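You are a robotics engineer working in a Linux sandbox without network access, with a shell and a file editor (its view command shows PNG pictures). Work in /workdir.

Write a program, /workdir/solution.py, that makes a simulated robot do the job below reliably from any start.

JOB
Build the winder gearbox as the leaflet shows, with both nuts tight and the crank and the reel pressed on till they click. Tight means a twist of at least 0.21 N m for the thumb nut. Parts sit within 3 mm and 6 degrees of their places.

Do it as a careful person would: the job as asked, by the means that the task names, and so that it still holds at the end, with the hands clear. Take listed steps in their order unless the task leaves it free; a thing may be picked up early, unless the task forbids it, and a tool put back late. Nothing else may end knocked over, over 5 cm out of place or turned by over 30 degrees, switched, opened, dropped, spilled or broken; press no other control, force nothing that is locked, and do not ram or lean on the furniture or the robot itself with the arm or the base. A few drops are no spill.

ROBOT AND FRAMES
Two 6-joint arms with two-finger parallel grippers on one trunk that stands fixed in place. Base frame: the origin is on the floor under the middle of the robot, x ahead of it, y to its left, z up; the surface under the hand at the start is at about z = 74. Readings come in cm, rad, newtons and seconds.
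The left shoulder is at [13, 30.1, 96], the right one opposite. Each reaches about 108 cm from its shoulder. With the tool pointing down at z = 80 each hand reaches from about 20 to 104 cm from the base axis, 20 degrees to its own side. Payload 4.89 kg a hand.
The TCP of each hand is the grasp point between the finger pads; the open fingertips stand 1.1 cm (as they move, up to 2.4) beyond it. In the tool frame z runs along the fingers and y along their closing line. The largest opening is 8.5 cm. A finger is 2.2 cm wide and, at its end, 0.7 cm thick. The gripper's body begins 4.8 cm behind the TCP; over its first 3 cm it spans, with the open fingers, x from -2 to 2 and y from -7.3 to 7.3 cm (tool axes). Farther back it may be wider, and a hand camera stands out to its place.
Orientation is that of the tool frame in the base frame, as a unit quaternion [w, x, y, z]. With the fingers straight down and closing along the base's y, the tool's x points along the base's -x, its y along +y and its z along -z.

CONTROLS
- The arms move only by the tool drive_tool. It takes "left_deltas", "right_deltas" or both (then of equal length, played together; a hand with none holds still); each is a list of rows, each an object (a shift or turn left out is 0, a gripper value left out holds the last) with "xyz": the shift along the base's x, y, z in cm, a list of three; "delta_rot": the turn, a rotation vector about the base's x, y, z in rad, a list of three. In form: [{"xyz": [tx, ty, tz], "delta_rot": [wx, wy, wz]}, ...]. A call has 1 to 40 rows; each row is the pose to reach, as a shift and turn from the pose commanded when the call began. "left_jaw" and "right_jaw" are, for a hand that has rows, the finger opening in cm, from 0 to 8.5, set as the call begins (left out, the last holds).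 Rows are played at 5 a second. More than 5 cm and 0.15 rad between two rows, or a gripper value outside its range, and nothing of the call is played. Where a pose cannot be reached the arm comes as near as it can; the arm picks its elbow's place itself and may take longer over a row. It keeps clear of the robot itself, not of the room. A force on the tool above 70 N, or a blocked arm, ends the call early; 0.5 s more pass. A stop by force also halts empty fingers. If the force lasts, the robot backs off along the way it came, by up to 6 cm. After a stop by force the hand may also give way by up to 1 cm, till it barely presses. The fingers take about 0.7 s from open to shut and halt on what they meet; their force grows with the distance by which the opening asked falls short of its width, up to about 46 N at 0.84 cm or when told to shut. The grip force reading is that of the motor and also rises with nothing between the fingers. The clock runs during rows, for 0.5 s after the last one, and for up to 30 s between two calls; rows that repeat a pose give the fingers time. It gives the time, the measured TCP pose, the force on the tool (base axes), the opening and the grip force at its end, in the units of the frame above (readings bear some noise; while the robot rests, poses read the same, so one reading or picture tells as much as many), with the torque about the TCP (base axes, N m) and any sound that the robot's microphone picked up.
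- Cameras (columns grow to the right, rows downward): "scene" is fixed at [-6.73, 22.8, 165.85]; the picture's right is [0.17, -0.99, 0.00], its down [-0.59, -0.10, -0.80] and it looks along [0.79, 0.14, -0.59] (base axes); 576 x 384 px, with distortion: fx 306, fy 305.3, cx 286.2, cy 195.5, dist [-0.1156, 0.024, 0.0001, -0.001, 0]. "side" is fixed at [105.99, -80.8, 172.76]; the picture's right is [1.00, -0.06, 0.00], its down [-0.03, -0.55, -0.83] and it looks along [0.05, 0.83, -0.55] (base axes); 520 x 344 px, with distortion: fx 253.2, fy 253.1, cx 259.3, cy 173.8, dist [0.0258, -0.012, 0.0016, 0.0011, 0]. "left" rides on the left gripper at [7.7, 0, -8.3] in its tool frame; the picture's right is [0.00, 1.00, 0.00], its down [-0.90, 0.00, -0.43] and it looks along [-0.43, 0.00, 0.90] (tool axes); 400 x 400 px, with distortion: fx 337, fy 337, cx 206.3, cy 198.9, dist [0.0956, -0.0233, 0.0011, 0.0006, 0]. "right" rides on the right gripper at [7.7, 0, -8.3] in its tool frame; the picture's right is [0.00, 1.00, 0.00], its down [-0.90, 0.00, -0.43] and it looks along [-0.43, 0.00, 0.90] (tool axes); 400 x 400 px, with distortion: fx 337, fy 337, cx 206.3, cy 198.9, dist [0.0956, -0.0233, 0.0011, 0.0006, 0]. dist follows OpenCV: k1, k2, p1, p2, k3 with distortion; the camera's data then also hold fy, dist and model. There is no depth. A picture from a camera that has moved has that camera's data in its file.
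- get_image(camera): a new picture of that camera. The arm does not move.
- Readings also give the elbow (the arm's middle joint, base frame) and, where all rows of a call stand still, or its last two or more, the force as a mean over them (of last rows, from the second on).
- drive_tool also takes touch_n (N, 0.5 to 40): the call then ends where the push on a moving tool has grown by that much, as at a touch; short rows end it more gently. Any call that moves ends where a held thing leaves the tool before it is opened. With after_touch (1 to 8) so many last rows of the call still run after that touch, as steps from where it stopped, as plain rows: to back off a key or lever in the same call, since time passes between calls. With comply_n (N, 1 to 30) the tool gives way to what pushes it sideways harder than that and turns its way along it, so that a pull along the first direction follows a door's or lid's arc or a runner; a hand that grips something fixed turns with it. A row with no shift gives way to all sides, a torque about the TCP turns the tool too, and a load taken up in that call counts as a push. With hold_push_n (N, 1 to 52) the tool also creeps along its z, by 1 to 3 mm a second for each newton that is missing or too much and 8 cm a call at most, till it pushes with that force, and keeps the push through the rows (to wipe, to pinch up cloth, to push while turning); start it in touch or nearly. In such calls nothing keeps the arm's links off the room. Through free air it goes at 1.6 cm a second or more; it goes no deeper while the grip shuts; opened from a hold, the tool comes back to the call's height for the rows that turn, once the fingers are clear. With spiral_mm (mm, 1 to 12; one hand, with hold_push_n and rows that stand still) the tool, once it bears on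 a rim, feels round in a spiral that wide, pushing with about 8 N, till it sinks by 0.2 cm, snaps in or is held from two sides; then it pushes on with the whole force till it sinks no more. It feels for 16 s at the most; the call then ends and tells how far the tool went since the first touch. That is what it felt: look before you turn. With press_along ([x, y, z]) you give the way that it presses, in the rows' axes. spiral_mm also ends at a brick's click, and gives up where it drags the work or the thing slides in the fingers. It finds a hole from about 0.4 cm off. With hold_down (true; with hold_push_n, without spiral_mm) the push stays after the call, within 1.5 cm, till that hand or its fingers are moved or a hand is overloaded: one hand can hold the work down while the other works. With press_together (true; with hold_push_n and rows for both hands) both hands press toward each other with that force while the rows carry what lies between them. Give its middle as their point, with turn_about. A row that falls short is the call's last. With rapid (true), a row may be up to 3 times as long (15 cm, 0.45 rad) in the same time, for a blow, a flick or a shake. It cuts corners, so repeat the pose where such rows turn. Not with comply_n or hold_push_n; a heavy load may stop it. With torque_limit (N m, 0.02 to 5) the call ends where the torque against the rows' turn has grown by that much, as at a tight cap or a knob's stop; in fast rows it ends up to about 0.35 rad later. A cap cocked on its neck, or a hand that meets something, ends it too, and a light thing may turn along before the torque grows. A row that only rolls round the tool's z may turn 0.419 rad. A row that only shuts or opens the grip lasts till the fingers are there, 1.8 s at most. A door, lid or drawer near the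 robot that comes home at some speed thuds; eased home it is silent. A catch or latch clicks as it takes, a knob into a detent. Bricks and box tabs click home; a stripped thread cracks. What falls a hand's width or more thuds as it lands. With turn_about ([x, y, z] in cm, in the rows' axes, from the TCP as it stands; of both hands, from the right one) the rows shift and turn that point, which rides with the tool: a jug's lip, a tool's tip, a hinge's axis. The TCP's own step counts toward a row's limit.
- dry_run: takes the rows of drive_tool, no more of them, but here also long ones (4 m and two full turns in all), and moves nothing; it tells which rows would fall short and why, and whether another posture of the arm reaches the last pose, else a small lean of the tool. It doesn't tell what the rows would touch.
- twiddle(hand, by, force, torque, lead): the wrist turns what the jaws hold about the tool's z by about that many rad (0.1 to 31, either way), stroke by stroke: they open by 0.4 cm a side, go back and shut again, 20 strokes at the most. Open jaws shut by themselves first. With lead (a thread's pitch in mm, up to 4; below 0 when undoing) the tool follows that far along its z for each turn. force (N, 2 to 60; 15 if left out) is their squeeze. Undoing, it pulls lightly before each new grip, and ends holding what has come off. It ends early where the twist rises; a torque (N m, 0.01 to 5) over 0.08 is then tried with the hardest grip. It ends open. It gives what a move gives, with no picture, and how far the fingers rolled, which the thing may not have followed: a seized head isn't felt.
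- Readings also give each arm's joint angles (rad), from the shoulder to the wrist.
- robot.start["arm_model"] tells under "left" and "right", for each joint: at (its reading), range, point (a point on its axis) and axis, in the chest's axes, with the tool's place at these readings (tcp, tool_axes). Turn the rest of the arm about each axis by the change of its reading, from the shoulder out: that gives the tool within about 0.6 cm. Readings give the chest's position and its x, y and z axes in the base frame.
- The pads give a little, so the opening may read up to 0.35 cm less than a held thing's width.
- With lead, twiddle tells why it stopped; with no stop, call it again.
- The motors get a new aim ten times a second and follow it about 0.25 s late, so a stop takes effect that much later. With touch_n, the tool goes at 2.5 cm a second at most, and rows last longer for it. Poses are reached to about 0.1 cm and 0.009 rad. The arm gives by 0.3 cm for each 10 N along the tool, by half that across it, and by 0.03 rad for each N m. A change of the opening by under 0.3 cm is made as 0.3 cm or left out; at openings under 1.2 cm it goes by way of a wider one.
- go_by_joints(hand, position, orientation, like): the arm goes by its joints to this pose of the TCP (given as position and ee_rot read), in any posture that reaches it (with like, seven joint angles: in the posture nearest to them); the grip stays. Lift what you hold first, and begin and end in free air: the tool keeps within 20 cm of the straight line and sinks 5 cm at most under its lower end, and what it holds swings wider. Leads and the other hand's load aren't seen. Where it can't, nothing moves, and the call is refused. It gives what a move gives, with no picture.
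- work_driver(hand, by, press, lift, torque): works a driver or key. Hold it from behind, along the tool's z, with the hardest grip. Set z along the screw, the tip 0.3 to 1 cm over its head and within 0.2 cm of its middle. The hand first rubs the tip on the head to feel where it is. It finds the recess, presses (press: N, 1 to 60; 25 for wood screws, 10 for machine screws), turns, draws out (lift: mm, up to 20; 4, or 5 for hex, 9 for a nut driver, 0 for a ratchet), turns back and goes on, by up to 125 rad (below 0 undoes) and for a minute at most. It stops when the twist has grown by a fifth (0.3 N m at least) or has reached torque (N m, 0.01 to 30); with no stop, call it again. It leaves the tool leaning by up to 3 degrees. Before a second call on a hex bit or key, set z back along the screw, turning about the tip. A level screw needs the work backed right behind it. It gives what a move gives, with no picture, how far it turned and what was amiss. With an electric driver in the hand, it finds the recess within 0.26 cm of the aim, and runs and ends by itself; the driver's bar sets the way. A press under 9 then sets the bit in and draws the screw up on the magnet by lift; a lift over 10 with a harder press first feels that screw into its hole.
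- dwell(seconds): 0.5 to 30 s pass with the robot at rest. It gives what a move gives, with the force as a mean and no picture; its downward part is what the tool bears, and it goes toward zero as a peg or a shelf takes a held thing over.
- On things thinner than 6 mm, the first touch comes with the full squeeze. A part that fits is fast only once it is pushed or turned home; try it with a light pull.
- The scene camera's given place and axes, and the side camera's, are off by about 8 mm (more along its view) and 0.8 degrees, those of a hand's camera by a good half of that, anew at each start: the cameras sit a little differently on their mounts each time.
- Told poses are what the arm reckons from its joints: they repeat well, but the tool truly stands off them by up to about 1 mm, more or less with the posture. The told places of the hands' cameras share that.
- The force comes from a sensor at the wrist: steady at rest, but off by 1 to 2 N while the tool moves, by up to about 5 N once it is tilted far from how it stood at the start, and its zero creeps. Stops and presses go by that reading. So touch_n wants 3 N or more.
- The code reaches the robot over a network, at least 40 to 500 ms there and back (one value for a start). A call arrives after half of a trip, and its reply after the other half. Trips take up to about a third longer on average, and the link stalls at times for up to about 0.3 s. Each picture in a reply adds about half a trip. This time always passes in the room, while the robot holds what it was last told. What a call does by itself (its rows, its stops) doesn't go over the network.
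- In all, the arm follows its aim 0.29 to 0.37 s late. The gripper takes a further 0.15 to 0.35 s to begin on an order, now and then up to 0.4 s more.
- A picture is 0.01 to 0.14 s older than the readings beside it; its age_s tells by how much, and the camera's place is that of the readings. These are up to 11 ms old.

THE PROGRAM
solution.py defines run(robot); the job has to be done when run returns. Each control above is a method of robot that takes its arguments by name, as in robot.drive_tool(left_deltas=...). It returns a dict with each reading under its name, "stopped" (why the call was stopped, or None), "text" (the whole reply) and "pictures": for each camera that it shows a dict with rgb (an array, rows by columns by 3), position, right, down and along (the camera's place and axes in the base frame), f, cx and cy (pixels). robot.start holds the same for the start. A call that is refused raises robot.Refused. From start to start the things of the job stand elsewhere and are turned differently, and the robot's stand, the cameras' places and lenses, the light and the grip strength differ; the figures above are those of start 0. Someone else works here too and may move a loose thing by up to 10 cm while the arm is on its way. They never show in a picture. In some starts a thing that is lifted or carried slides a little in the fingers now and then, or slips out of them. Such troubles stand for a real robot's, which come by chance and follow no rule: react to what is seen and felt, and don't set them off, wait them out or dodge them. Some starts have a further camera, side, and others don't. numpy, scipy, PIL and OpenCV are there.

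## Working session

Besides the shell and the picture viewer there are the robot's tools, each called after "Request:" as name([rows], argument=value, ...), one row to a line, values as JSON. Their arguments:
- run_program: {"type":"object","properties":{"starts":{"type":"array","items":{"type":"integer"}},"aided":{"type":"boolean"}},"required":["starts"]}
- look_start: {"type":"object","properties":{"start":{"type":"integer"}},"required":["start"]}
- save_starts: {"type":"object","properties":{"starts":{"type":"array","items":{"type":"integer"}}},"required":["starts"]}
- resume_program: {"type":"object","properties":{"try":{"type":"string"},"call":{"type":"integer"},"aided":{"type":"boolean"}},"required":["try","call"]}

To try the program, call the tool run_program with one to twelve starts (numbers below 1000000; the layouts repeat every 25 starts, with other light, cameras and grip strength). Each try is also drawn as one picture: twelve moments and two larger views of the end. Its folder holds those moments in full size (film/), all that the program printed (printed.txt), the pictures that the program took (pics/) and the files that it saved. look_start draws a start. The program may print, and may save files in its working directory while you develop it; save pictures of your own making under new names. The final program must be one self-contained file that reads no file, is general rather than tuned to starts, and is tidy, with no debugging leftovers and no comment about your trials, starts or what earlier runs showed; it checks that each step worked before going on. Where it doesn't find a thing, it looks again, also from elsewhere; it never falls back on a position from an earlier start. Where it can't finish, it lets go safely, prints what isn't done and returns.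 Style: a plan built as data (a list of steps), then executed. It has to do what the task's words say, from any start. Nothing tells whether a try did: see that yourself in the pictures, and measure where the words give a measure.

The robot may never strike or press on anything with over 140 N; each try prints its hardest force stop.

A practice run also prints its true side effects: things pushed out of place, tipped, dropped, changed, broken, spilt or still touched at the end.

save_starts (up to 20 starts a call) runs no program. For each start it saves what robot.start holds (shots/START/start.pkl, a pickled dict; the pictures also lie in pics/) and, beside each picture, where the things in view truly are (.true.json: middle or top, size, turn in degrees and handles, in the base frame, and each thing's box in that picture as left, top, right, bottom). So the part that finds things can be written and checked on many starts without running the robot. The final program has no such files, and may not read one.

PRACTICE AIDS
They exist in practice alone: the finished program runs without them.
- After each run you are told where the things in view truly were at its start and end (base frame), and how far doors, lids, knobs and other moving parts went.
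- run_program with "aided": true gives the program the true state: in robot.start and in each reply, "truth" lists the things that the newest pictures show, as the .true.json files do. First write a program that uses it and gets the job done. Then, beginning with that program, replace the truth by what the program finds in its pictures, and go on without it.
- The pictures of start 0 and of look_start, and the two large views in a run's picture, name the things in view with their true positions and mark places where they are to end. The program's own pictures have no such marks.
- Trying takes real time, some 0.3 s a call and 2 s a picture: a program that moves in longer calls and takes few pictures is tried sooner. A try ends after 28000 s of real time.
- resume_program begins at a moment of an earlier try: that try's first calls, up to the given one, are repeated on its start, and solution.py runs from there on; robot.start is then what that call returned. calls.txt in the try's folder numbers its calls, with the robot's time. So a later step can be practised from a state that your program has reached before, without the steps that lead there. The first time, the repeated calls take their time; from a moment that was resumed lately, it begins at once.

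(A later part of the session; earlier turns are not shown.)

```bash
cd /workdir; cat src/a_core.py src/b_view.py src/c_kit.py
```

```text
"""Builds the winder gearbox of the leaflet with one arm and its hand camera.

Lengths are in cm, angles in rad, forces in N.  Once the base plate is found, all work is
done in the kit's frame: origin on the board under the middle of the plate, x toward the
blue mark, y toward the cover's rest, z up.
"""
import re
from dataclasses import dataclass, replace

import cv2
import numpy as np
from scipy import ndimage
from scipy.optimize import least_squares
from scipy.spatial.transform import Rotation

# ---------------------------------------------------------------- geometry

X, Y, Z = np.eye(3)
DOWN = np.diag([-1.0, 1.0, -1.0])          # the tool's axes with the fingers straight down


class Trouble(Exception):
    """A step did not go as it should; it may be tried again."""


class Failure(Exception):
    """The job cannot be finished."""


def unit(v):
    v = np.asarray(v, float)
    return v / np.maximum(np.linalg.norm(v, axis=-1, keepdims=True), 1e-12)


def turn(rotvec):
    return Rotation.from_rotvec(rotvec).as_matrix()


def rotvec(matrix):
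    return Rotation.from_matrix(matrix).as_rotvec()


def wrap(angle):
    return (angle + np.pi) % (2 * np.pi) - np.pi


def heading(v):
    return np.arctan2(v[..., 1], v[..., 0])


def level(angle):
    """The horizontal unit vector(s) with this heading."""
    return np.stack([np.cos(angle), np.sin(angle), np.zeros_like(angle)], -1)


def swing(a, b):
    """The rotation vector of the shortest turn from direction a to direction b."""
    axis = np.cross(a, b)
    sine = np.linalg.norm(axis)
    if sine < 1e-9:
        return np.zeros(3) if a @ b > 0 else np.pi * unit(np.cross(a, [0.6, 0.8, 0.1]))
    return axis / sine * np.arctan2(sine, a @ b)


class Pose:
    """A place p and axes R (columns); `a @ b` chains poses, `a(points)` maps points."""

    def __init__(self, p=(0, 0, 0), R=np.eye(3)):
        self.p, self.R = np.array(p, float), np.array(R, float)

    def __matmul__(self, other):
        return Pose(self(other.p), self.R @ other.R)

    def __call__(self, points):
        return np.asarray(points, float) @ self.R.T + self.p

    def local(self, points):
        return (np.asarray(points, float) - self.p) @ self.R

    def inverse(self):
        return Pose(-self.p @ self.R, self.R.T)

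    def shifted(self, by):
        return Pose(self.p + by, self.R)

    def turned(self, by, about):
        R = turn(by)
        return Pose(about + R @ (self.p - about), R @ self.R)

    @property
    def axis(self):
        return self.R[:, 2]

    @property
    def tilt(self):
        return np.arccos(np.clip(self.R[2, 2], -1, 1))


# ---------------------------------------------------------------- pictures

MOUNT = Pose([7.7, 0.0, -8.3], turn([-0.3488, -0.3488, 1.5424]))   # the camera in the tool frame


def finger_tip(jaw):
    """How far the finger tips stand beyond the TCP at this opening."""
    return np.sqrt(33.05 - (jaw / 2 - 0.55) ** 2) - 3.3


class View:
    """One picture of a hand's camera, with the tool's pose and the opening at that time."""

    def __init__(self, picture, jaw, frame, mount):
        self.rgb = np.asarray(picture["rgb"], np.float32)
        self.focal = np.array([picture["f"], picture.get("fy", picture["f"])], float)
        self.centre = np.array([picture["cx"], picture["cy"]], float)
        self.dist = np.array(picture.get("dist", np.zeros(5)), float)
        axes = np.column_stack([picture["right"], picture["down"], picture["along"]])
        self.tool_in_base = Pose(picture["position"], turn(rotvec(axes))) @ MOUNT.inverse()
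        self.jaw = jaw
        self.size = np.array(self.rgb.shape[1::-1])
        smooth = cv2.GaussianBlur(self.rgb, (0, 0), 0.6)
        red, green, blue = np.moveaxis(smooth, -1, 0)
        self.tones = np.dstack([(red + green + blue) / 3, red - green, (red + green) / 2 - blue])
        self.shades = {}
        self.place(frame, mount)

    def place(self, frame, mount):
        self.tool = frame.inverse() @ self.tool_in_base
        self.camera = self.tool @ mount

    def project(self, points, camera=None):
        local = (camera or self.camera).local(points)
        xy = local[..., :2] / np.maximum(local[..., 2:], 0.1)
        x, y = np.moveaxis(np.clip(xy, -1.5, 1.5), -1, 0)
        k1, k2, p1, p2, k3 = self.dist
        r2 = x * x + y * y
        gain = 1 + r2 * (k1 + r2 * (k2 + r2 * k3))
        return np.stack([x * gain + 2 * p1 * x * y + p2 * (r2 + 2 * x * x),
                         y * gain + 2 * p2 * x * y + p1 * (r2 + 2 * y * y)], -1) * self.focal + self.centre

    def rays(self, pixels):
        matrix = np.array([[self.focal[0], 0, self.centre[0]], [0, self.focal[1], self.centre[1]], [0, 0, 1]])
        xy = cv2.undistortPoints(np.array(pixels, float).reshape(-1, 1, 2), matrix, self.dist)[:, 0]
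        return unit(np.column_stack([xy, np.ones(len(xy))])) @ self.camera.R.T

    def on_plane(self, pixels, z):
        rays = self.rays(pixels)
        return self.camera.p + rays * ((z - self.camera.p[2]) / np.minimum(rays[:, 2:], -1e-3))

    def scale(self, point):
        """Pixels per cm at this point."""
        return self.focal[0] / np.linalg.norm(point - self.camera.p)

    def within(self, pixels, margin=3):
        return np.all((pixels >= margin) & (pixels <= self.size - 1 - margin), -1)

    def sample(self, image, pixels):
        grid = np.asarray(pixels, np.float32)
        flat = grid.reshape(len(grid), -1, 2)
        values = cv2.remap(image, flat, None, cv2.INTER_LINEAR, borderMode=cv2.BORDER_REPLICATE)
        return values.reshape(grid.shape[:-1] + image.shape[2:])

    def paint(self, clouds, grow=0):
        """The mask of the pixels that the convex hulls of these point clouds cover."""
        mask = np.zeros(self.rgb.shape[:2], np.uint8)
        for cloud in clouds:
            hull = cv2.convexHull(np.int32(self.project(cloud) * 16))
            cv2.fillConvexPoly(mask, hull, 1, shift=4)
        return cv2.dilate(mask, np.ones((2 * grow + 1,) * 2, np.uint8)) > 0


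@dataclass
class Edges:
    """Points on a thing's edges, each with the edge's direction and its outward side."""
    points: np.ndarray
    along: np.ndarray
    outward: np.ndarray
    contrast: np.ndarray        # the outward change of tones to look for; all 0 for any change

    @staticmethod
    def line(a, b, outward, count, contrast=(0, 0, 0)):
        rows = (np.tile(np.array(v, float), (count, 1)) for v in (unit(np.subtract(b, a)), outward, contrast))
        return Edges(np.linspace(a, b, count), *rows)

    @staticmethod
    def circle(centre, radius, angles, contrast=(0, 0, 0)):
        return Edges(centre + radius * level(angles), level(angles + np.pi / 2), level(angles),
                     np.tile(np.array(contrast, float), (len(angles), 1)))

    @staticmethod
    def join(parts):
        return Edges(*(np.concatenate(column) for column in zip(*(vars(e).values() for e in parts))))

    def __getitem__(self, keep):
        return Edges(*(column[keep] for column in vars(self).values()))


BRIGHTER = (1, 0, 0)


class Match:
    """Where a view shows these edges, searched within `reach` pixels across each of them."""
    STEP, FAINT = 0.5, 2.5

    def __init__(self, view, edges, pose, reach, image=None):
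        pixels = view.project(pose(edges.points))
        along = view.project(pose(edges.points + 0.02 * edges.along)) - pixels
        outward = view.project(pose(edges.points + 0.02 * edges.outward)) - pixels
        normal = unit(along[:, ::-1] * [1, -1])
        normal[(normal * outward).sum(1) < 0] *= -1
        seen = view.within(pixels, reach + 2)
        edges, pixels, normal = edges[seen], pixels[seen], normal[seen]
        self.view, self.count = view, len(pixels)
        if not self.count:
            self.points, self.pixels, self.normal, self.weight = np.zeros((0, 3)), pixels, normal, np.zeros(0)
            return
        steps = np.arange(-reach - 1.5, reach + 1.6, self.STEP)
        profile = view.sample(view.tones if image is None else image, pixels[:, None] + steps[:, None] * normal[:, None])
        slope = (profile[:, 3:] + profile[:, 2:-1] - profile[:, 1:-2] - profile[:, :-3]) / (4 * self.STEP)
        steps = (steps[3:] + steps[:-3]) / 2
        signed = (slope * edges.contrast[:, None]).sum(-1)
        strength = np.where(edges.contrast.any(1)[:, None], signed, np.linalg.norm(slope, axis=-1))
        before, here, after = strength[:, :-2], strength[:, 1:-1], strength[:, 2:]
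        peaks = np.where((here >= before) & (here > after), np.maximum(here, 0), 0)
        best = np.argmax(peaks * np.exp(-0.8 * (steps[1:-1] / reach) ** 2), 1)
        rows = np.arange(self.count)
        before, here, after = before[rows, best], here[rows, best], after[rows, best]
        offset = steps[best + 1] + self.STEP * (before - after) / (2 * np.minimum(before - 2 * here + after, -1e-6))
        found = peaks[rows, best] > self.FAINT
        self.points, self.normal = edges.points[found], normal[found]
        self.pixels = (pixels + offset[:, None] * normal)[found]
        self.weight = np.minimum(here[found] / 14, 1)

    def misses(self, pose, camera=None):
        """How far each edge point of the thing at this pose lies from where it was seen."""
        return ((self.view.project(pose(self.points), camera) - self.pixels) * self.normal).sum(1)

    def support(self, pose):
        """How many of the edge points the picture bears out."""
        return float(np.sum(np.sqrt(self.weight) * np.exp(-0.5 * (self.misses(pose) / 0.7) ** 2)))


def soften(misses, scale):
    """Residuals whose squares sum to a Cauchy loss, so that stray edges count little."""
    return np.sign(misses) * scale * np.sqrt(np.log1p((misses / scale) ** 2))


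# ---------------------------------------------------------------- the kit and the calibration

PLATE_TOP, PLATE_HALF = 2.0, np.array([12.5, 3.5])
MARK_X, MARK_Y, MARK_Z, MARK_HALF = 5.7, -2.8, 2.03, np.array([1.3, 0.4])
AXLE_X, STUD_X = (-5.7, -1.9, 1.9, 5.7), (-11.2, 11.2)
REDDER, BLUER = np.array([0, 1.0, 0]), np.array([0, 0, -1.0])


def blobs(mask):
    """The connected patches of a mask, each as an array of its pixels."""
    labels, _ = ndimage.label(mask)
    for number, box in enumerate(ndimage.find_objects(labels), 1):
        rows, columns = np.nonzero(labels[box] == number)
        yield np.column_stack([columns + box[1].start, rows + box[0].start])


def spot_plate(view, z):
    """The kit's frame from a view that shows the plate's red and blue mark at about height z."""
    red, green, blue = np.moveaxis(cv2.GaussianBlur(view.rgb, (0, 0), 0.7) + 8, -1, 0)

    def marks(mask):
        patches = (view.on_plane(pixels, z) for pixels in blobs(mask) if len(pixels) >= 8)
        return [spots for spots in patches if 1.3 < np.linalg.norm(np.ptp(spots, axis=0)) < 5]

    xs = np.linspace(-9, 9, 13)
    plate = np.array([[x, y, PLATE_TOP] for x in xs for y in (-1.4, 1.4, 2.6)])
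    board = np.array([[x, 7.0, 0] for x in xs])
    blue_marks, found = marks((blue > 1.45 * red) & (blue > 1.2 * green)), []
    for a in marks((red > 1.5 * green) & (red > 1.35 * blue) & (green < 1.25 * blue)):
        for b in blue_marks:
            between = b.mean(0) - a.mean(0)
            axes = turn(heading(between) * Z)
            frame = Pose(a.mean(0) + between / 2 - axes @ [0, MARK_Y, MARK_Z], axes)
            on, beside = (view.sample(view.rgb, view.project(frame(p)))[:, 0] for p in (plate, board))
            darkness = np.percentile(on, 80) / (np.percentile(beside, 75) + 1)
            misfit, breadth = abs(np.linalg.norm(between) - 2 * MARK_X), sum(np.std(m @ axes[:, 1]) for m in (a, b))
            if misfit < 1.3 and darkness < 0.75 and breadth < 0.95:
                found.append((darkness + breadth + 0.2 * misfit, frame))
    return min(found, key=lambda row: row[0])[1] if found else None


def mark_edges():
    lines = []
    for x, colour in ((-MARK_X, REDDER), (MARK_X, BLUER)):
        middle = np.array([x, MARK_Y, MARK_Z])
        for side in (-1, 1):
            a, b = middle + side * MARK_HALF[1] * Y, middle + side * MARK_HALF[0] * X
            lines += [Edges.line(a - X, a + X, side * Y, 8, -colour),
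                      Edges.line(b - 0.2 * Y, b + 0.2 * Y, side * X, 5, -colour)]
    return Edges.join(lines)


def plate_edges(eye):
    """The plate's outline, where it stands out against the board when seen from eye."""
    lines = []
    for outward, along, half, length in ((X, Y, PLATE_HALF[0], 1.6), (Y, X, PLATE_HALF[1], 9.5)):
        for side in (-1, 1):
            middle = side * half * outward + PLATE_TOP * Z
            if side * outward @ (eye - middle) < -2:
                lines.append(Edges.line(middle - length * along, middle + length * along,
                                        side * outward, int(4 + 1.5 * length), BRIGHTER))
    return Edges.join(lines + [mark_edges()])


def finger_edges(jaw):
    """The outline of the pads in the tool frame; their rounded tips are seen set back."""
    tip, lines = finger_tip(jaw), []
    for side in (-1, 1):
        y = side * jaw / 2
        lines += [Edges.line([0.88, y + 0.15 * side, tip], [0.88, y + 0.5 * side, tip], Z, 5, BRIGHTER),
                  Edges.line([0.55, y, tip], [-0.55, y, tip], -side * Y, 4, BRIGHTER),
                  Edges.line([-1.1, y, tip - 0.7], [-1.1, y, tip - 2.7], -side * Y, 4, BRIGHTER)]
    return Edges.join(lines)


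def finger_clouds(jaw):
    """Point clouds in the tool frame whose hulls hold the fingers as the camera sees them."""
    tip = finger_tip(jaw)
    pieces = ([(1.1, 0, 0.75, 0), (1.1, 0, 0.75, 3.8)],
              [(0.8, 0.5, 1.0, 0.5), (0.8, 0.5, 1.4, 1.2), (0.9, 0.5, 1.6, 3.5)],
              [(1.8, 0.1, 1.5, 3.6), (1.8, 0.1, 3.2, 4.3), (1.8, 0.1, 4.2, 5.6), (1.8, 0.1, 4.5, 7.5)])
    return [np.array([[sx * x, side * (jaw / 2 + y), tip - back]
                      for x, inner, outer, back in piece for y in (inner, outer) for sx in (-1, 1)])
            for side in (-1, 1) for piece in pieces]


def fingers_in(view, grow=1):
    return view.paint([view.tool(cloud) for cloud in finger_clouds(view.jaw)], grow)


def unhidden(view, edges, pose, mask):
    pixels = np.clip(np.int32(view.project(pose(edges.points)) + 0.5), 0, view.size - 1)
    return edges[~mask[pixels[:, 1], pixels[:, 0]]]


def calibrate(views, frame, mount, reaches=(14, 9, 6, 4, 2.5, 1.5, 1.5)):
    """Fits the kit's frame and the camera's true mount to views of the plate and the fingers."""
    def unpack(v):
        return Pose(v[:3], turn(v[3] * Z)), Pose(MOUNT.p + v[4:7], MOUNT.R @ turn(v[7:]))

    def residuals(v):
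        kit, camera = unpack(v)
        rows = [np.sqrt(m.weight) * soften(m.misses(kit, m.view.tool_in_base @ camera), reach / 4) for m in plates]
        rows += [0.5 * np.sqrt(m.weight) * soften(m.misses(Pose(), camera), reach / 4) for m in pads]
        return np.concatenate(rows + [v[4:7] / 0.5, v[7:] / 0.01])

    values = np.r_[frame.p, heading(frame.R[:, 0]), mount.p - MOUNT.p, rotvec(MOUNT.R.T @ mount.R)]
    for reach in reaches:
        frame, mount = unpack(values)
        plates, pads = [], []
        for view in views:
            view.place(frame, mount)
            edges = mark_edges() if reach > 5 else plate_edges(view.camera.p)
            plates.append(Match(view, unhidden(view, edges, Pose(), fingers_in(view, 4)), Pose(), reach))
            if reach < 7:
                pads.append(Match(view, finger_edges(view.jaw), view.tool, 1.5 * reach))
        values = least_squares(residuals, values, x_scale=np.r_[1, 1, 1, 0.05, 1, 1, 1, 0.05, 0.05, 0.05]).x
    frame, mount = unpack(values)
    for view in views:
        view.place(frame, mount)
    quality = sum(m.support(Pose()) for m in plates) / max(sum(m.count for m in plates), 1)
    return frame, mount, quality
```

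```bash
cd /workdir; cat src/d_arm.py src/e_parts.py
```

```text
# ---------------------------------------------------------------- the arm

FLIP = np.diag([1.0, -1.0, -1.0])          # the tool's axes with the fingers down and the camera toward +x


def tool_axes(spin, lean=(0, 0, 0)):
    """Fingers down with the camera toward heading `spin`, then tipped by the rotation vector `lean`."""
    return turn(lean) @ turn(spin * Z) @ FLIP


def spin_and_lean(R):
    lean = swing(-Z, R[:, 2])
    return heading((turn(-lean) @ R)[:, 0]), lean


class Arm:
    """One arm with its elbow up, steered in `frame`."""
    LINKS, SIDE, WRIST, TOOL = 81.7, 13.4, 10.0, 24.2      # its lengths
    FOLD, ROLL, LOW = 61.0, 2.95, 16.5                     # the limits of its posture

    def __init__(self, robot, hand):
        self.robot, self.hand = robot, hand
        self.hub_in_base = np.add(robot.start["arm_model"][hand]["point"][0], robot.start["chest position"])
        self.sign = -1.0 if hand == "left" else 1.0
        self.frame, self.mount = Pose(), MOUNT
        self.reply, self.bias, self.sounds = robot.start, np.zeros(3), []
        self.aim_in_base = self.told

    @property
    def told(self):
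        w, x, y, z = self.reply[self.hand + "_ee_rot"]
        return Pose(self.reply[self.hand + "_position"], Rotation.from_quat([x, y, z, w]).as_matrix())

    @property
    def pose(self):
        """Where the tool is, as the last reply tells it."""
        return self.frame.inverse() @ self.told.shifted(self.bias)

    @property
    def aim(self):
        """Where the tool was last sent."""
        return self.frame.inverse() @ self.aim_in_base

    @property
    def hub(self):
        return self.frame.local(self.hub_in_base)

    @property
    def jaw(self):
        return float(self.reply[self.hand + "_gripper_width"])

    @property
    def force(self):
        return np.array(self.reply[self.hand + "_contact_force"]) @ self.frame.R

    @property
    def has_clicked(self):
        return self.sounds[-1:] in (["snap"], ["click"])

    def posture(self, p, R):
        """At these poses: the reach that the arm has to spare, the roll of its last joint and its wrist's height."""
        wrist = p - self.TOOL * R[..., 2] - self.hub
        radius = np.hypot(wrist[..., 0], wrist[..., 1])
        azimuth = heading(wrist) - self.sign * np.arcsin(np.minimum(self.SIDE / radius, 1))
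        fifth = unit(np.cross(R[..., 2], level(azimuth + np.pi / 2)))
        fourth = wrist - self.WRIST * fifth
        spare = self.LINKS - np.hypot((fourth * level(azimuth)).sum(-1), fourth[..., 2])
        roll = np.arctan2((fifth * R[..., 1]).sum(-1), -(fifth * R[..., 0]).sum(-1))
        return spare, roll, fourth[..., 2] + self.hub[2]

    def reaches(self, p, R, margin=0.8):
        spare, roll, height = self.posture(p, R)
        return (spare > margin) & (spare < self.FOLD) & (np.abs(roll) < self.ROLL) & (height > self.LOW)

    def call(self, control, **arguments):
        """Runs a control after which the tool's aim is wherever it has ended."""
        self.reply = getattr(self.robot, control)(**arguments)
        self.aim_in_base = self.told.shifted(self.bias)
        self.listen(self.reply)
        return self.reply

    def listen(self, reply):
        for line in reply["text"].splitlines():
            self.sounds += re.findall(r"snap|click|pop", line.partition("heard:")[2])

    def is_at(self, goal):
        return np.linalg.norm(self.pose.p - goal.p) < 0.5 and np.linalg.norm(rotvec(self.pose.R @ goal.R.T)) < 0.1

    def drive(self, poses, jaw=None, **options):
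        """Plays these poses as rows; tells why the call was stopped, if it was."""
        start, goals = self.aim_in_base, [self.frame @ pose for pose in poses]
        options[self.hand + "_deltas"] = [{"xyz": (goal.p - start.p).tolist(),
                                           "delta_rot": rotvec(goal.R @ start.R.T).tolist()} for goal in goals]
        if jaw is not None:
            options[self.hand + "_jaw"] = float(np.clip(jaw, 0, 8.5))
        stopped = self.call("drive_tool", **options)["stopped"]
        if not stopped and "hold_push_n" not in options and self.is_at(poses[-1]):
            self.aim_in_base = goals[-1]
        return stopped

    def push(self, poses, force, **options):
        """Plays these poses while pushing with this force, and then eases off till the tool barely presses."""
        self.drive(poses, hold_push_n=force, **options)
        for _ in range(6):
            if self.force[2] < 3:
                break
            self.drive([self.aim.shifted(0.04 * self.force[2] * Z)] * 2)
            self.aim_in_base = self.told.shifted(self.bias)

    def path(self, start, goal, step, twist=0.13):
        """Rows from start to goal that roll the tool the way round which its last joint allows."""
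        (spin0, lean0), (spin1, lean1) = spin_and_lean(start.R), spin_and_lean(goal.R)
        roll = self.posture(start.p, start.R)[1] - self.posture(goal.p, goal.R)[1]
        spin = wrap(spin1 - spin0)
        if abs(spin) > 0.3:
            spin = roll + wrap(spin - roll)
        count = np.linalg.norm(goal.p - start.p) / step, (abs(spin) + np.linalg.norm(lean1 - lean0)) / twist
        count = max(1, int(np.ceil(max(count))))
        return [Pose(start.p + t * (goal.p - start.p), tool_axes(spin0 + t * spin, lean0 + t * (lean1 - lean0)))
                for t in np.arange(1, count + 1) / count]

    def go(self, *goals, jaw=None, step=3.5, settle=1, **options):
        """Moves straight from goal to goal; tells why it was stopped, if it was."""
        rows, start = [], self.aim
        for goal in goals:
            rows += self.path(start, goal, step)
            start = goal
        rows += [start] * settle
        while rows:
            turned = np.cumsum([np.linalg.norm(rotvec(b.R @ a.R.T)) for a, b in zip([self.aim] + rows, rows)])
            count = min(40, int(np.sum(turned < 2.8)))
            stopped = self.drive(rows[:count], jaw, **options)
            if stopped:
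                return stopped
            rows = rows[count:]
        return None

    def set_jaw(self, jaw):
        return self.drive([self.aim] * 2, jaw)

    def look(self):
        """A picture from the hand's camera; the tool must rest in free air."""
        reply = self.robot.get_image(camera=self.hand)
        self.listen(reply)
        view = View(reply["pictures"][self.hand], self.jaw, self.frame, self.mount)
        self.bias = view.tool_in_base.p - self.told.p
        self.aim_in_base = view.tool_in_base
        return view


# ---------------------------------------------------------------- the parts

class Solid:
    """A box, or a cylinder along z, in its owner's frame."""

    def __init__(self, xs, ys, zs, colour=None, is_round=False):
        low, high = np.array([xs, ys, zs], float).T
        self.middle, self.half = (low + high) / 2, (high - low) / 2
        self.colour, self.is_round = colour, is_round
        if is_round:
            rim = level(np.linspace(0, 2 * np.pi, 32, endpoint=False))
        else:
            rim = np.array([[-1, -1, 0], [1, -1, 0], [1, 1, 0], [-1, 1, 0]])
        self.foot, self.head = (self.middle + (rim + end * Z) * self.half for end in (-1, 1))
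        self.cloud = np.vstack([self.foot, self.head])
        if self.half[0] > 7:
            spots = [[x, y, z] for x in np.linspace(-1, 1, 26) for y in np.linspace(-1, 1, 5) for z in (-1, 1)]
            self.skin = self.middle + spots * self.half
        else:
            self.skin = np.vstack([self.middle + (self.cloud - self.middle) * [across, across, along]
                                   for across, along in ((1, 1), (0.7, 1), (0.35, 1), (1, 0.35))])

    def distance(self, points):
        """How far the points lie outside; below 0 inside."""
        beyond = np.abs(points - self.middle)
        if self.is_round:
            beyond = np.stack([np.hypot(beyond[..., 0], beyond[..., 1]), beyond[..., 2]], -1) - self.half[1:]
        else:
            beyond = beyond - self.half
        return np.linalg.norm(np.maximum(beyond, 0), axis=-1) + np.minimum(beyond.max(-1), 0)


def disc(radius, foot, head, colour=None, x=0.0):
    return Solid((x - radius, x + radius), (-radius, radius), (foot, head), colour, True)


@dataclass
class Band:
    """A stretch of a part, from `foot` to `head` along z of `frame`, that the fingers may take across its `width`."""
    width: float
    foot: float
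    head: float
    floor: float = -np.inf          # the fingers must stay above this height
    spread: float = 0.08            # half the width over which a pad must bear on it
    frame: Pose = Pose()
    is_round: bool = True           # if not, the fingers must close along y
    cost: float = 0.0


@dataclass(eq=False)
class Kind:
    """A kind of part.  Its frame has the origin in the middle of its underside and z along its bore."""
    name: str
    solids: list
    bands: tuple = ()
    bores: tuple = (0.42, 0.42)     # the radius of the bore's mouth below and above
    holes: tuple = ()               # x and radius of further holes through it
    gaps: float = 0.0               # the width of the gaps between its teeth or lobes
    meshes: bool = False            # its teeth must go between those of a gear that is there before it
    reversible: bool = False        # either end may be up
    shiny: bool = False             # upright, its side looks like the wood around it
    face: str = None                # upright, only its end tells it from its shadow, by this colour
    slant: float = 0.0              # how far the fingers may lean while they put it in

    def __post_init__(self):
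        self.cloud = np.vstack([solid.cloud for solid in self.solids])
        self.height = self.cloud[:, 2].max()
        self.middle = (self.cloud.min(0) + self.cloud.max(0)) / 2
        self.balance = np.average([s.middle for s in self.solids], 0, [s.half.prod() for s in self.solids])
        self.radius = np.linalg.norm(self.cloud - self.middle, axis=1).max()
        self.colours = list(dict.fromkeys(solid.colour for solid in self.solids))
        self.is_round = all(solid.is_round and not solid.middle[0] for solid in self.solids)
        self.is_slim = self.height > 5 * np.ptp(self.cloud[:, 0])
        self.clearance = 0.0 if self.is_slim else 0.1       # kept under the finger tips as they take it
        self.skin = np.vstack([solid.skin for solid in self.solids])
        self.feet = self.skin[self.skin[:, 2] < 0.01]

    def distance(self, points):
        return np.min([solid.distance(points) for solid in self.solids], 0)

    def topples(self, tilt):
        return self.is_slim and 0.01 < tilt < 0.9

    def stances(self):
        """Orientations spread over all the ways in which it may lie, upright first."""
        step, headings = np.pi / 10 if self.is_round else np.pi / 6, 36 if self.is_slim else 16
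        tilts = np.arange(0, (np.pi / 2 if self.reversible else np.pi) + 0.01, step)
        return [turn(azimuth * Z) @ turn(tilt * Y) @ turn(spin * Z) for tilt in tilts if not self.topples(tilt)
                for azimuth in np.linspace(0, 2 * np.pi, max(1, round(headings * np.sin(tilt))), endpoint=False)
                for spin in np.arange(0, 0.1 if self.is_round else 6.2, step)]


WHEEL = Band(5.1, 0.05, 0.65, spread=0.4, cost=0.4)
AXLE = Kind("axle", [disc(0.4, 0, 5.0, "white")], [Band(0.8, 2.4, 4.9, floor=2.4)],
            bores=(0, 0), reversible=True, shiny=True, slant=0.35)
SHORT_SPACER = Kind("short spacer", [disc(0.72, 0, 1.0, "white")], [Band(1.4, 0.05, 0.95)],
                    reversible=True, shiny=True, slant=0.2)
LONG_SPACER = Kind("long spacer", [disc(0.68, 0, 2.0, "green")], [Band(1.4, 0.05, 1.95)], reversible=True, slant=0.35)
PILLAR = Kind("pillar", [disc(0.92, 0, 3.1, "white")], [Band(1.8, 0.05, 3.05)], reversible=True, shiny=True, slant=0.35)
CRANK_GEAR = Kind("crank gear", [disc(1.5, 0, 0.8, "red"), disc(0.7, 0.8, 5.05, "red")],
                  [Band(1.4, 1.0, 5.0, floor=1.2)], gaps=0.7, slant=0.35)
DOUBLE_GEAR = Kind("double gear",
                   [disc(2.5, 0, 0.8, "yellow"), disc(1.55, 0.8, 1.8, "yellow"), disc(0.7, 1.8, 2.0, "yellow")],
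                   [Band(3.15, 1.1, 1.7, floor=1.12, spread=0.4), WHEEL], gaps=0.7, meshes=True)
REEL_GEAR = Kind("reel gear", [disc(2.45, 0, 0.7, "blue"), disc(0.65, 0.7, 3.1, "blue")],
                 [Band(1.4, 1.0, 3.0, floor=1.2), WHEEL], gaps=0.7, meshes=True, slant=0.2)
NUT = Kind("thumb nut", [disc(1.33, 0.55, 1.5, "black"), disc(0.8, 0, 0.55, "yellow")],
           [Band(2.8, 0.6, 1.45, floor=0.45, spread=0.4)], gaps=0.7, face="slate")
REEL = Kind("reel", [disc(2.6, 1.95, 2.2, "white"), disc(2.6, 0, 0.25, "white"), disc(1.5, 0.25, 1.95, "white")],
            [Band(5.2, 0.1, 2.2, spread=0.3)], bores=(0.8, 0))
CRANK = Kind("crank", [disc(1.1, 0, 1.4, "orange"), Solid((1.0, 3.8), (-0.65, 0.65), (0.05, 0.65), "orange"),
                       disc(0.55, 0.65, 2.95, "black", 3.2)],
             [Band(2.2, 0.05, 1.4), Band(1.1, 1.0, 2.85, frame=Pose(3.2 * X))]
             + [Band(1.4, -1, 1, frame=Pose(0.7 * Z, turn(side * np.pi / 2 * X)), is_round=False, cost=9)
                for side in (-1, 1)], bores=(0.8, 0))
COVER = Kind("cover", [Solid((-12.5, 12.5), (-2.6, 2.6), (0, 0.6), "teal")],
             [Band(5.2, -0.25, 0.6, spread=0.7, frame=Pose(x * X), is_round=False, cost=0.3 * abs(x))
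              for x in (0, -2, 2, -3.5)], bores=(0, 0),
             holes=[(side * x, radius) for x, radius in ((1.9, 0.44), (5.7, 0.75), (11.2, 0.48)) for side in (-1, 1)])


SURE, MAYBE = 0.66, 0.45            # the scores from which a part is taken, and from which it is worth a closer look


@dataclass(eq=False)
class Thing:
    kind: Kind
    pose: Pose
    score: float = 1.0

    @property
    def middle(self):
        return self.pose(self.kind.middle)

    @property
    def is_flat(self):
        return self.pose.tilt < 0.01

    @property
    def is_level(self):
        """Whether it stands upright or lies on its side, without leaning."""
        return self.is_flat or abs(self.pose.axis[2]) < 1e-6

    @property
    def is_racked(self):
        """Whether it is an axle that surely stands in a hole of the rack."""
        return self.score > SURE and any(np.array_equal(self.pose.p, hole) for hole in RACK_HOLES)

    def clouds(self):
        return [self.pose(solid.cloud) for solid in self.kind.solids]

    def distance(self, points):
        return self.kind.distance(self.pose.local(points))

    def flipped(self):
        return Thing(self.kind, self.pose.turned(np.pi * self.pose.R[:, 0], self.middle), self.score)


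TABLE, BOARD = -1.0, Solid((-34, 34), (-10, 18), (-1, 0))
PLATE = Solid((-12.5, 12.5), (-3.5, 3.5), (0, PLATE_TOP))
RACK = Solid((-30.8, -15.5), (12.4, 14.6), (0, 1.2))
RACK_HOLES = [np.array([x, 13.5, 0]) for x in (-17.15, -21.15, -25.15, -29.15)]
COVER_REST = np.array([0, 12, 1.2])
COVER_PROPS = [Solid((x - 0.8, x + 0.8), (9.6, 14.4), (0, 1.2)) for x in (-8, 8)]
CLEATS = [Solid(sorted((10.2 * sx, 13.3 * sx)), sorted((1.0 * sy, 4.3 * sy)), (0, 1.7)) for sx in (-1, 1) for sy in (-1, 1)]
STUDS = [disc(0.4, PLATE_TOP, 7.2, x=x) for x in STUD_X]
SHAFTS = STUDS + [disc(0.4, 0.8, 5.8, x=x) for x in AXLE_X]
MARKS = [Solid((x - 1.3, x + 1.3), (-3.2, -2.4), (1.9, MARK_Z), colour) for x, colour in ((-MARK_X, "red"), (MARK_X, "blue"))]
FIXTURES = Thing(Kind("kit", [PLATE, RACK, *COVER_PROPS, *CLEATS, *STUDS, *MARKS]), Pose())
SOCKETS = [Solid((x - 0.55, x + 0.55), (y - 0.55, y + 0.55), (z, 3), is_round=True)
           for x, y, z in RACK_HOLES + [(x, 0, 0.8) for x in AXLE_X]]


class Ground:
    """The table, the kit's board and these things on it, as something for a loose part to rest on."""

    def __init__(self, things):
        self.fixed = [(Pose(), solid) for solid in (BOARD, *FIXTURES.kind.solids)]
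        self.added = [(thing.pose, solid) for thing in things for solid in thing.kind.solids]

    def gap(self, points, least_width=0.0):
        """How far the points are from it; below 0 inside."""
        low, high = points.reshape(-1, 3).min(0), points.reshape(-1, 3).max(0)
        centre, reach = (low + high) / 2, np.linalg.norm(high - low) / 2 + 1

        def nearest(solids, gaps):
            for pose, solid in solids:
                if 2 * solid.half[0] > least_width and solid.distance(pose.local(centre)) < reach:
                    gaps = np.minimum(gaps, solid.distance(pose.local(points)))
            return gaps

        gaps = nearest(self.fixed, points[..., 2] - TABLE)
        gaps = np.maximum(gaps, -nearest([(Pose(), socket) for socket in SOCKETS], np.inf))
        return nearest(self.added, gaps)

    def under(self, points):
        """The height of the surface below each of these points."""
        lines = points[:, None] - np.arange(0, max(points[:, 2].max() - TABLE, 0) + 0.1, 0.05)[:, None] * Z
        gaps = self.gap(lines)
        return (lines[..., 2] - gaps)[np.arange(len(points)), np.argmax(gaps < 0.03, 1)]
```

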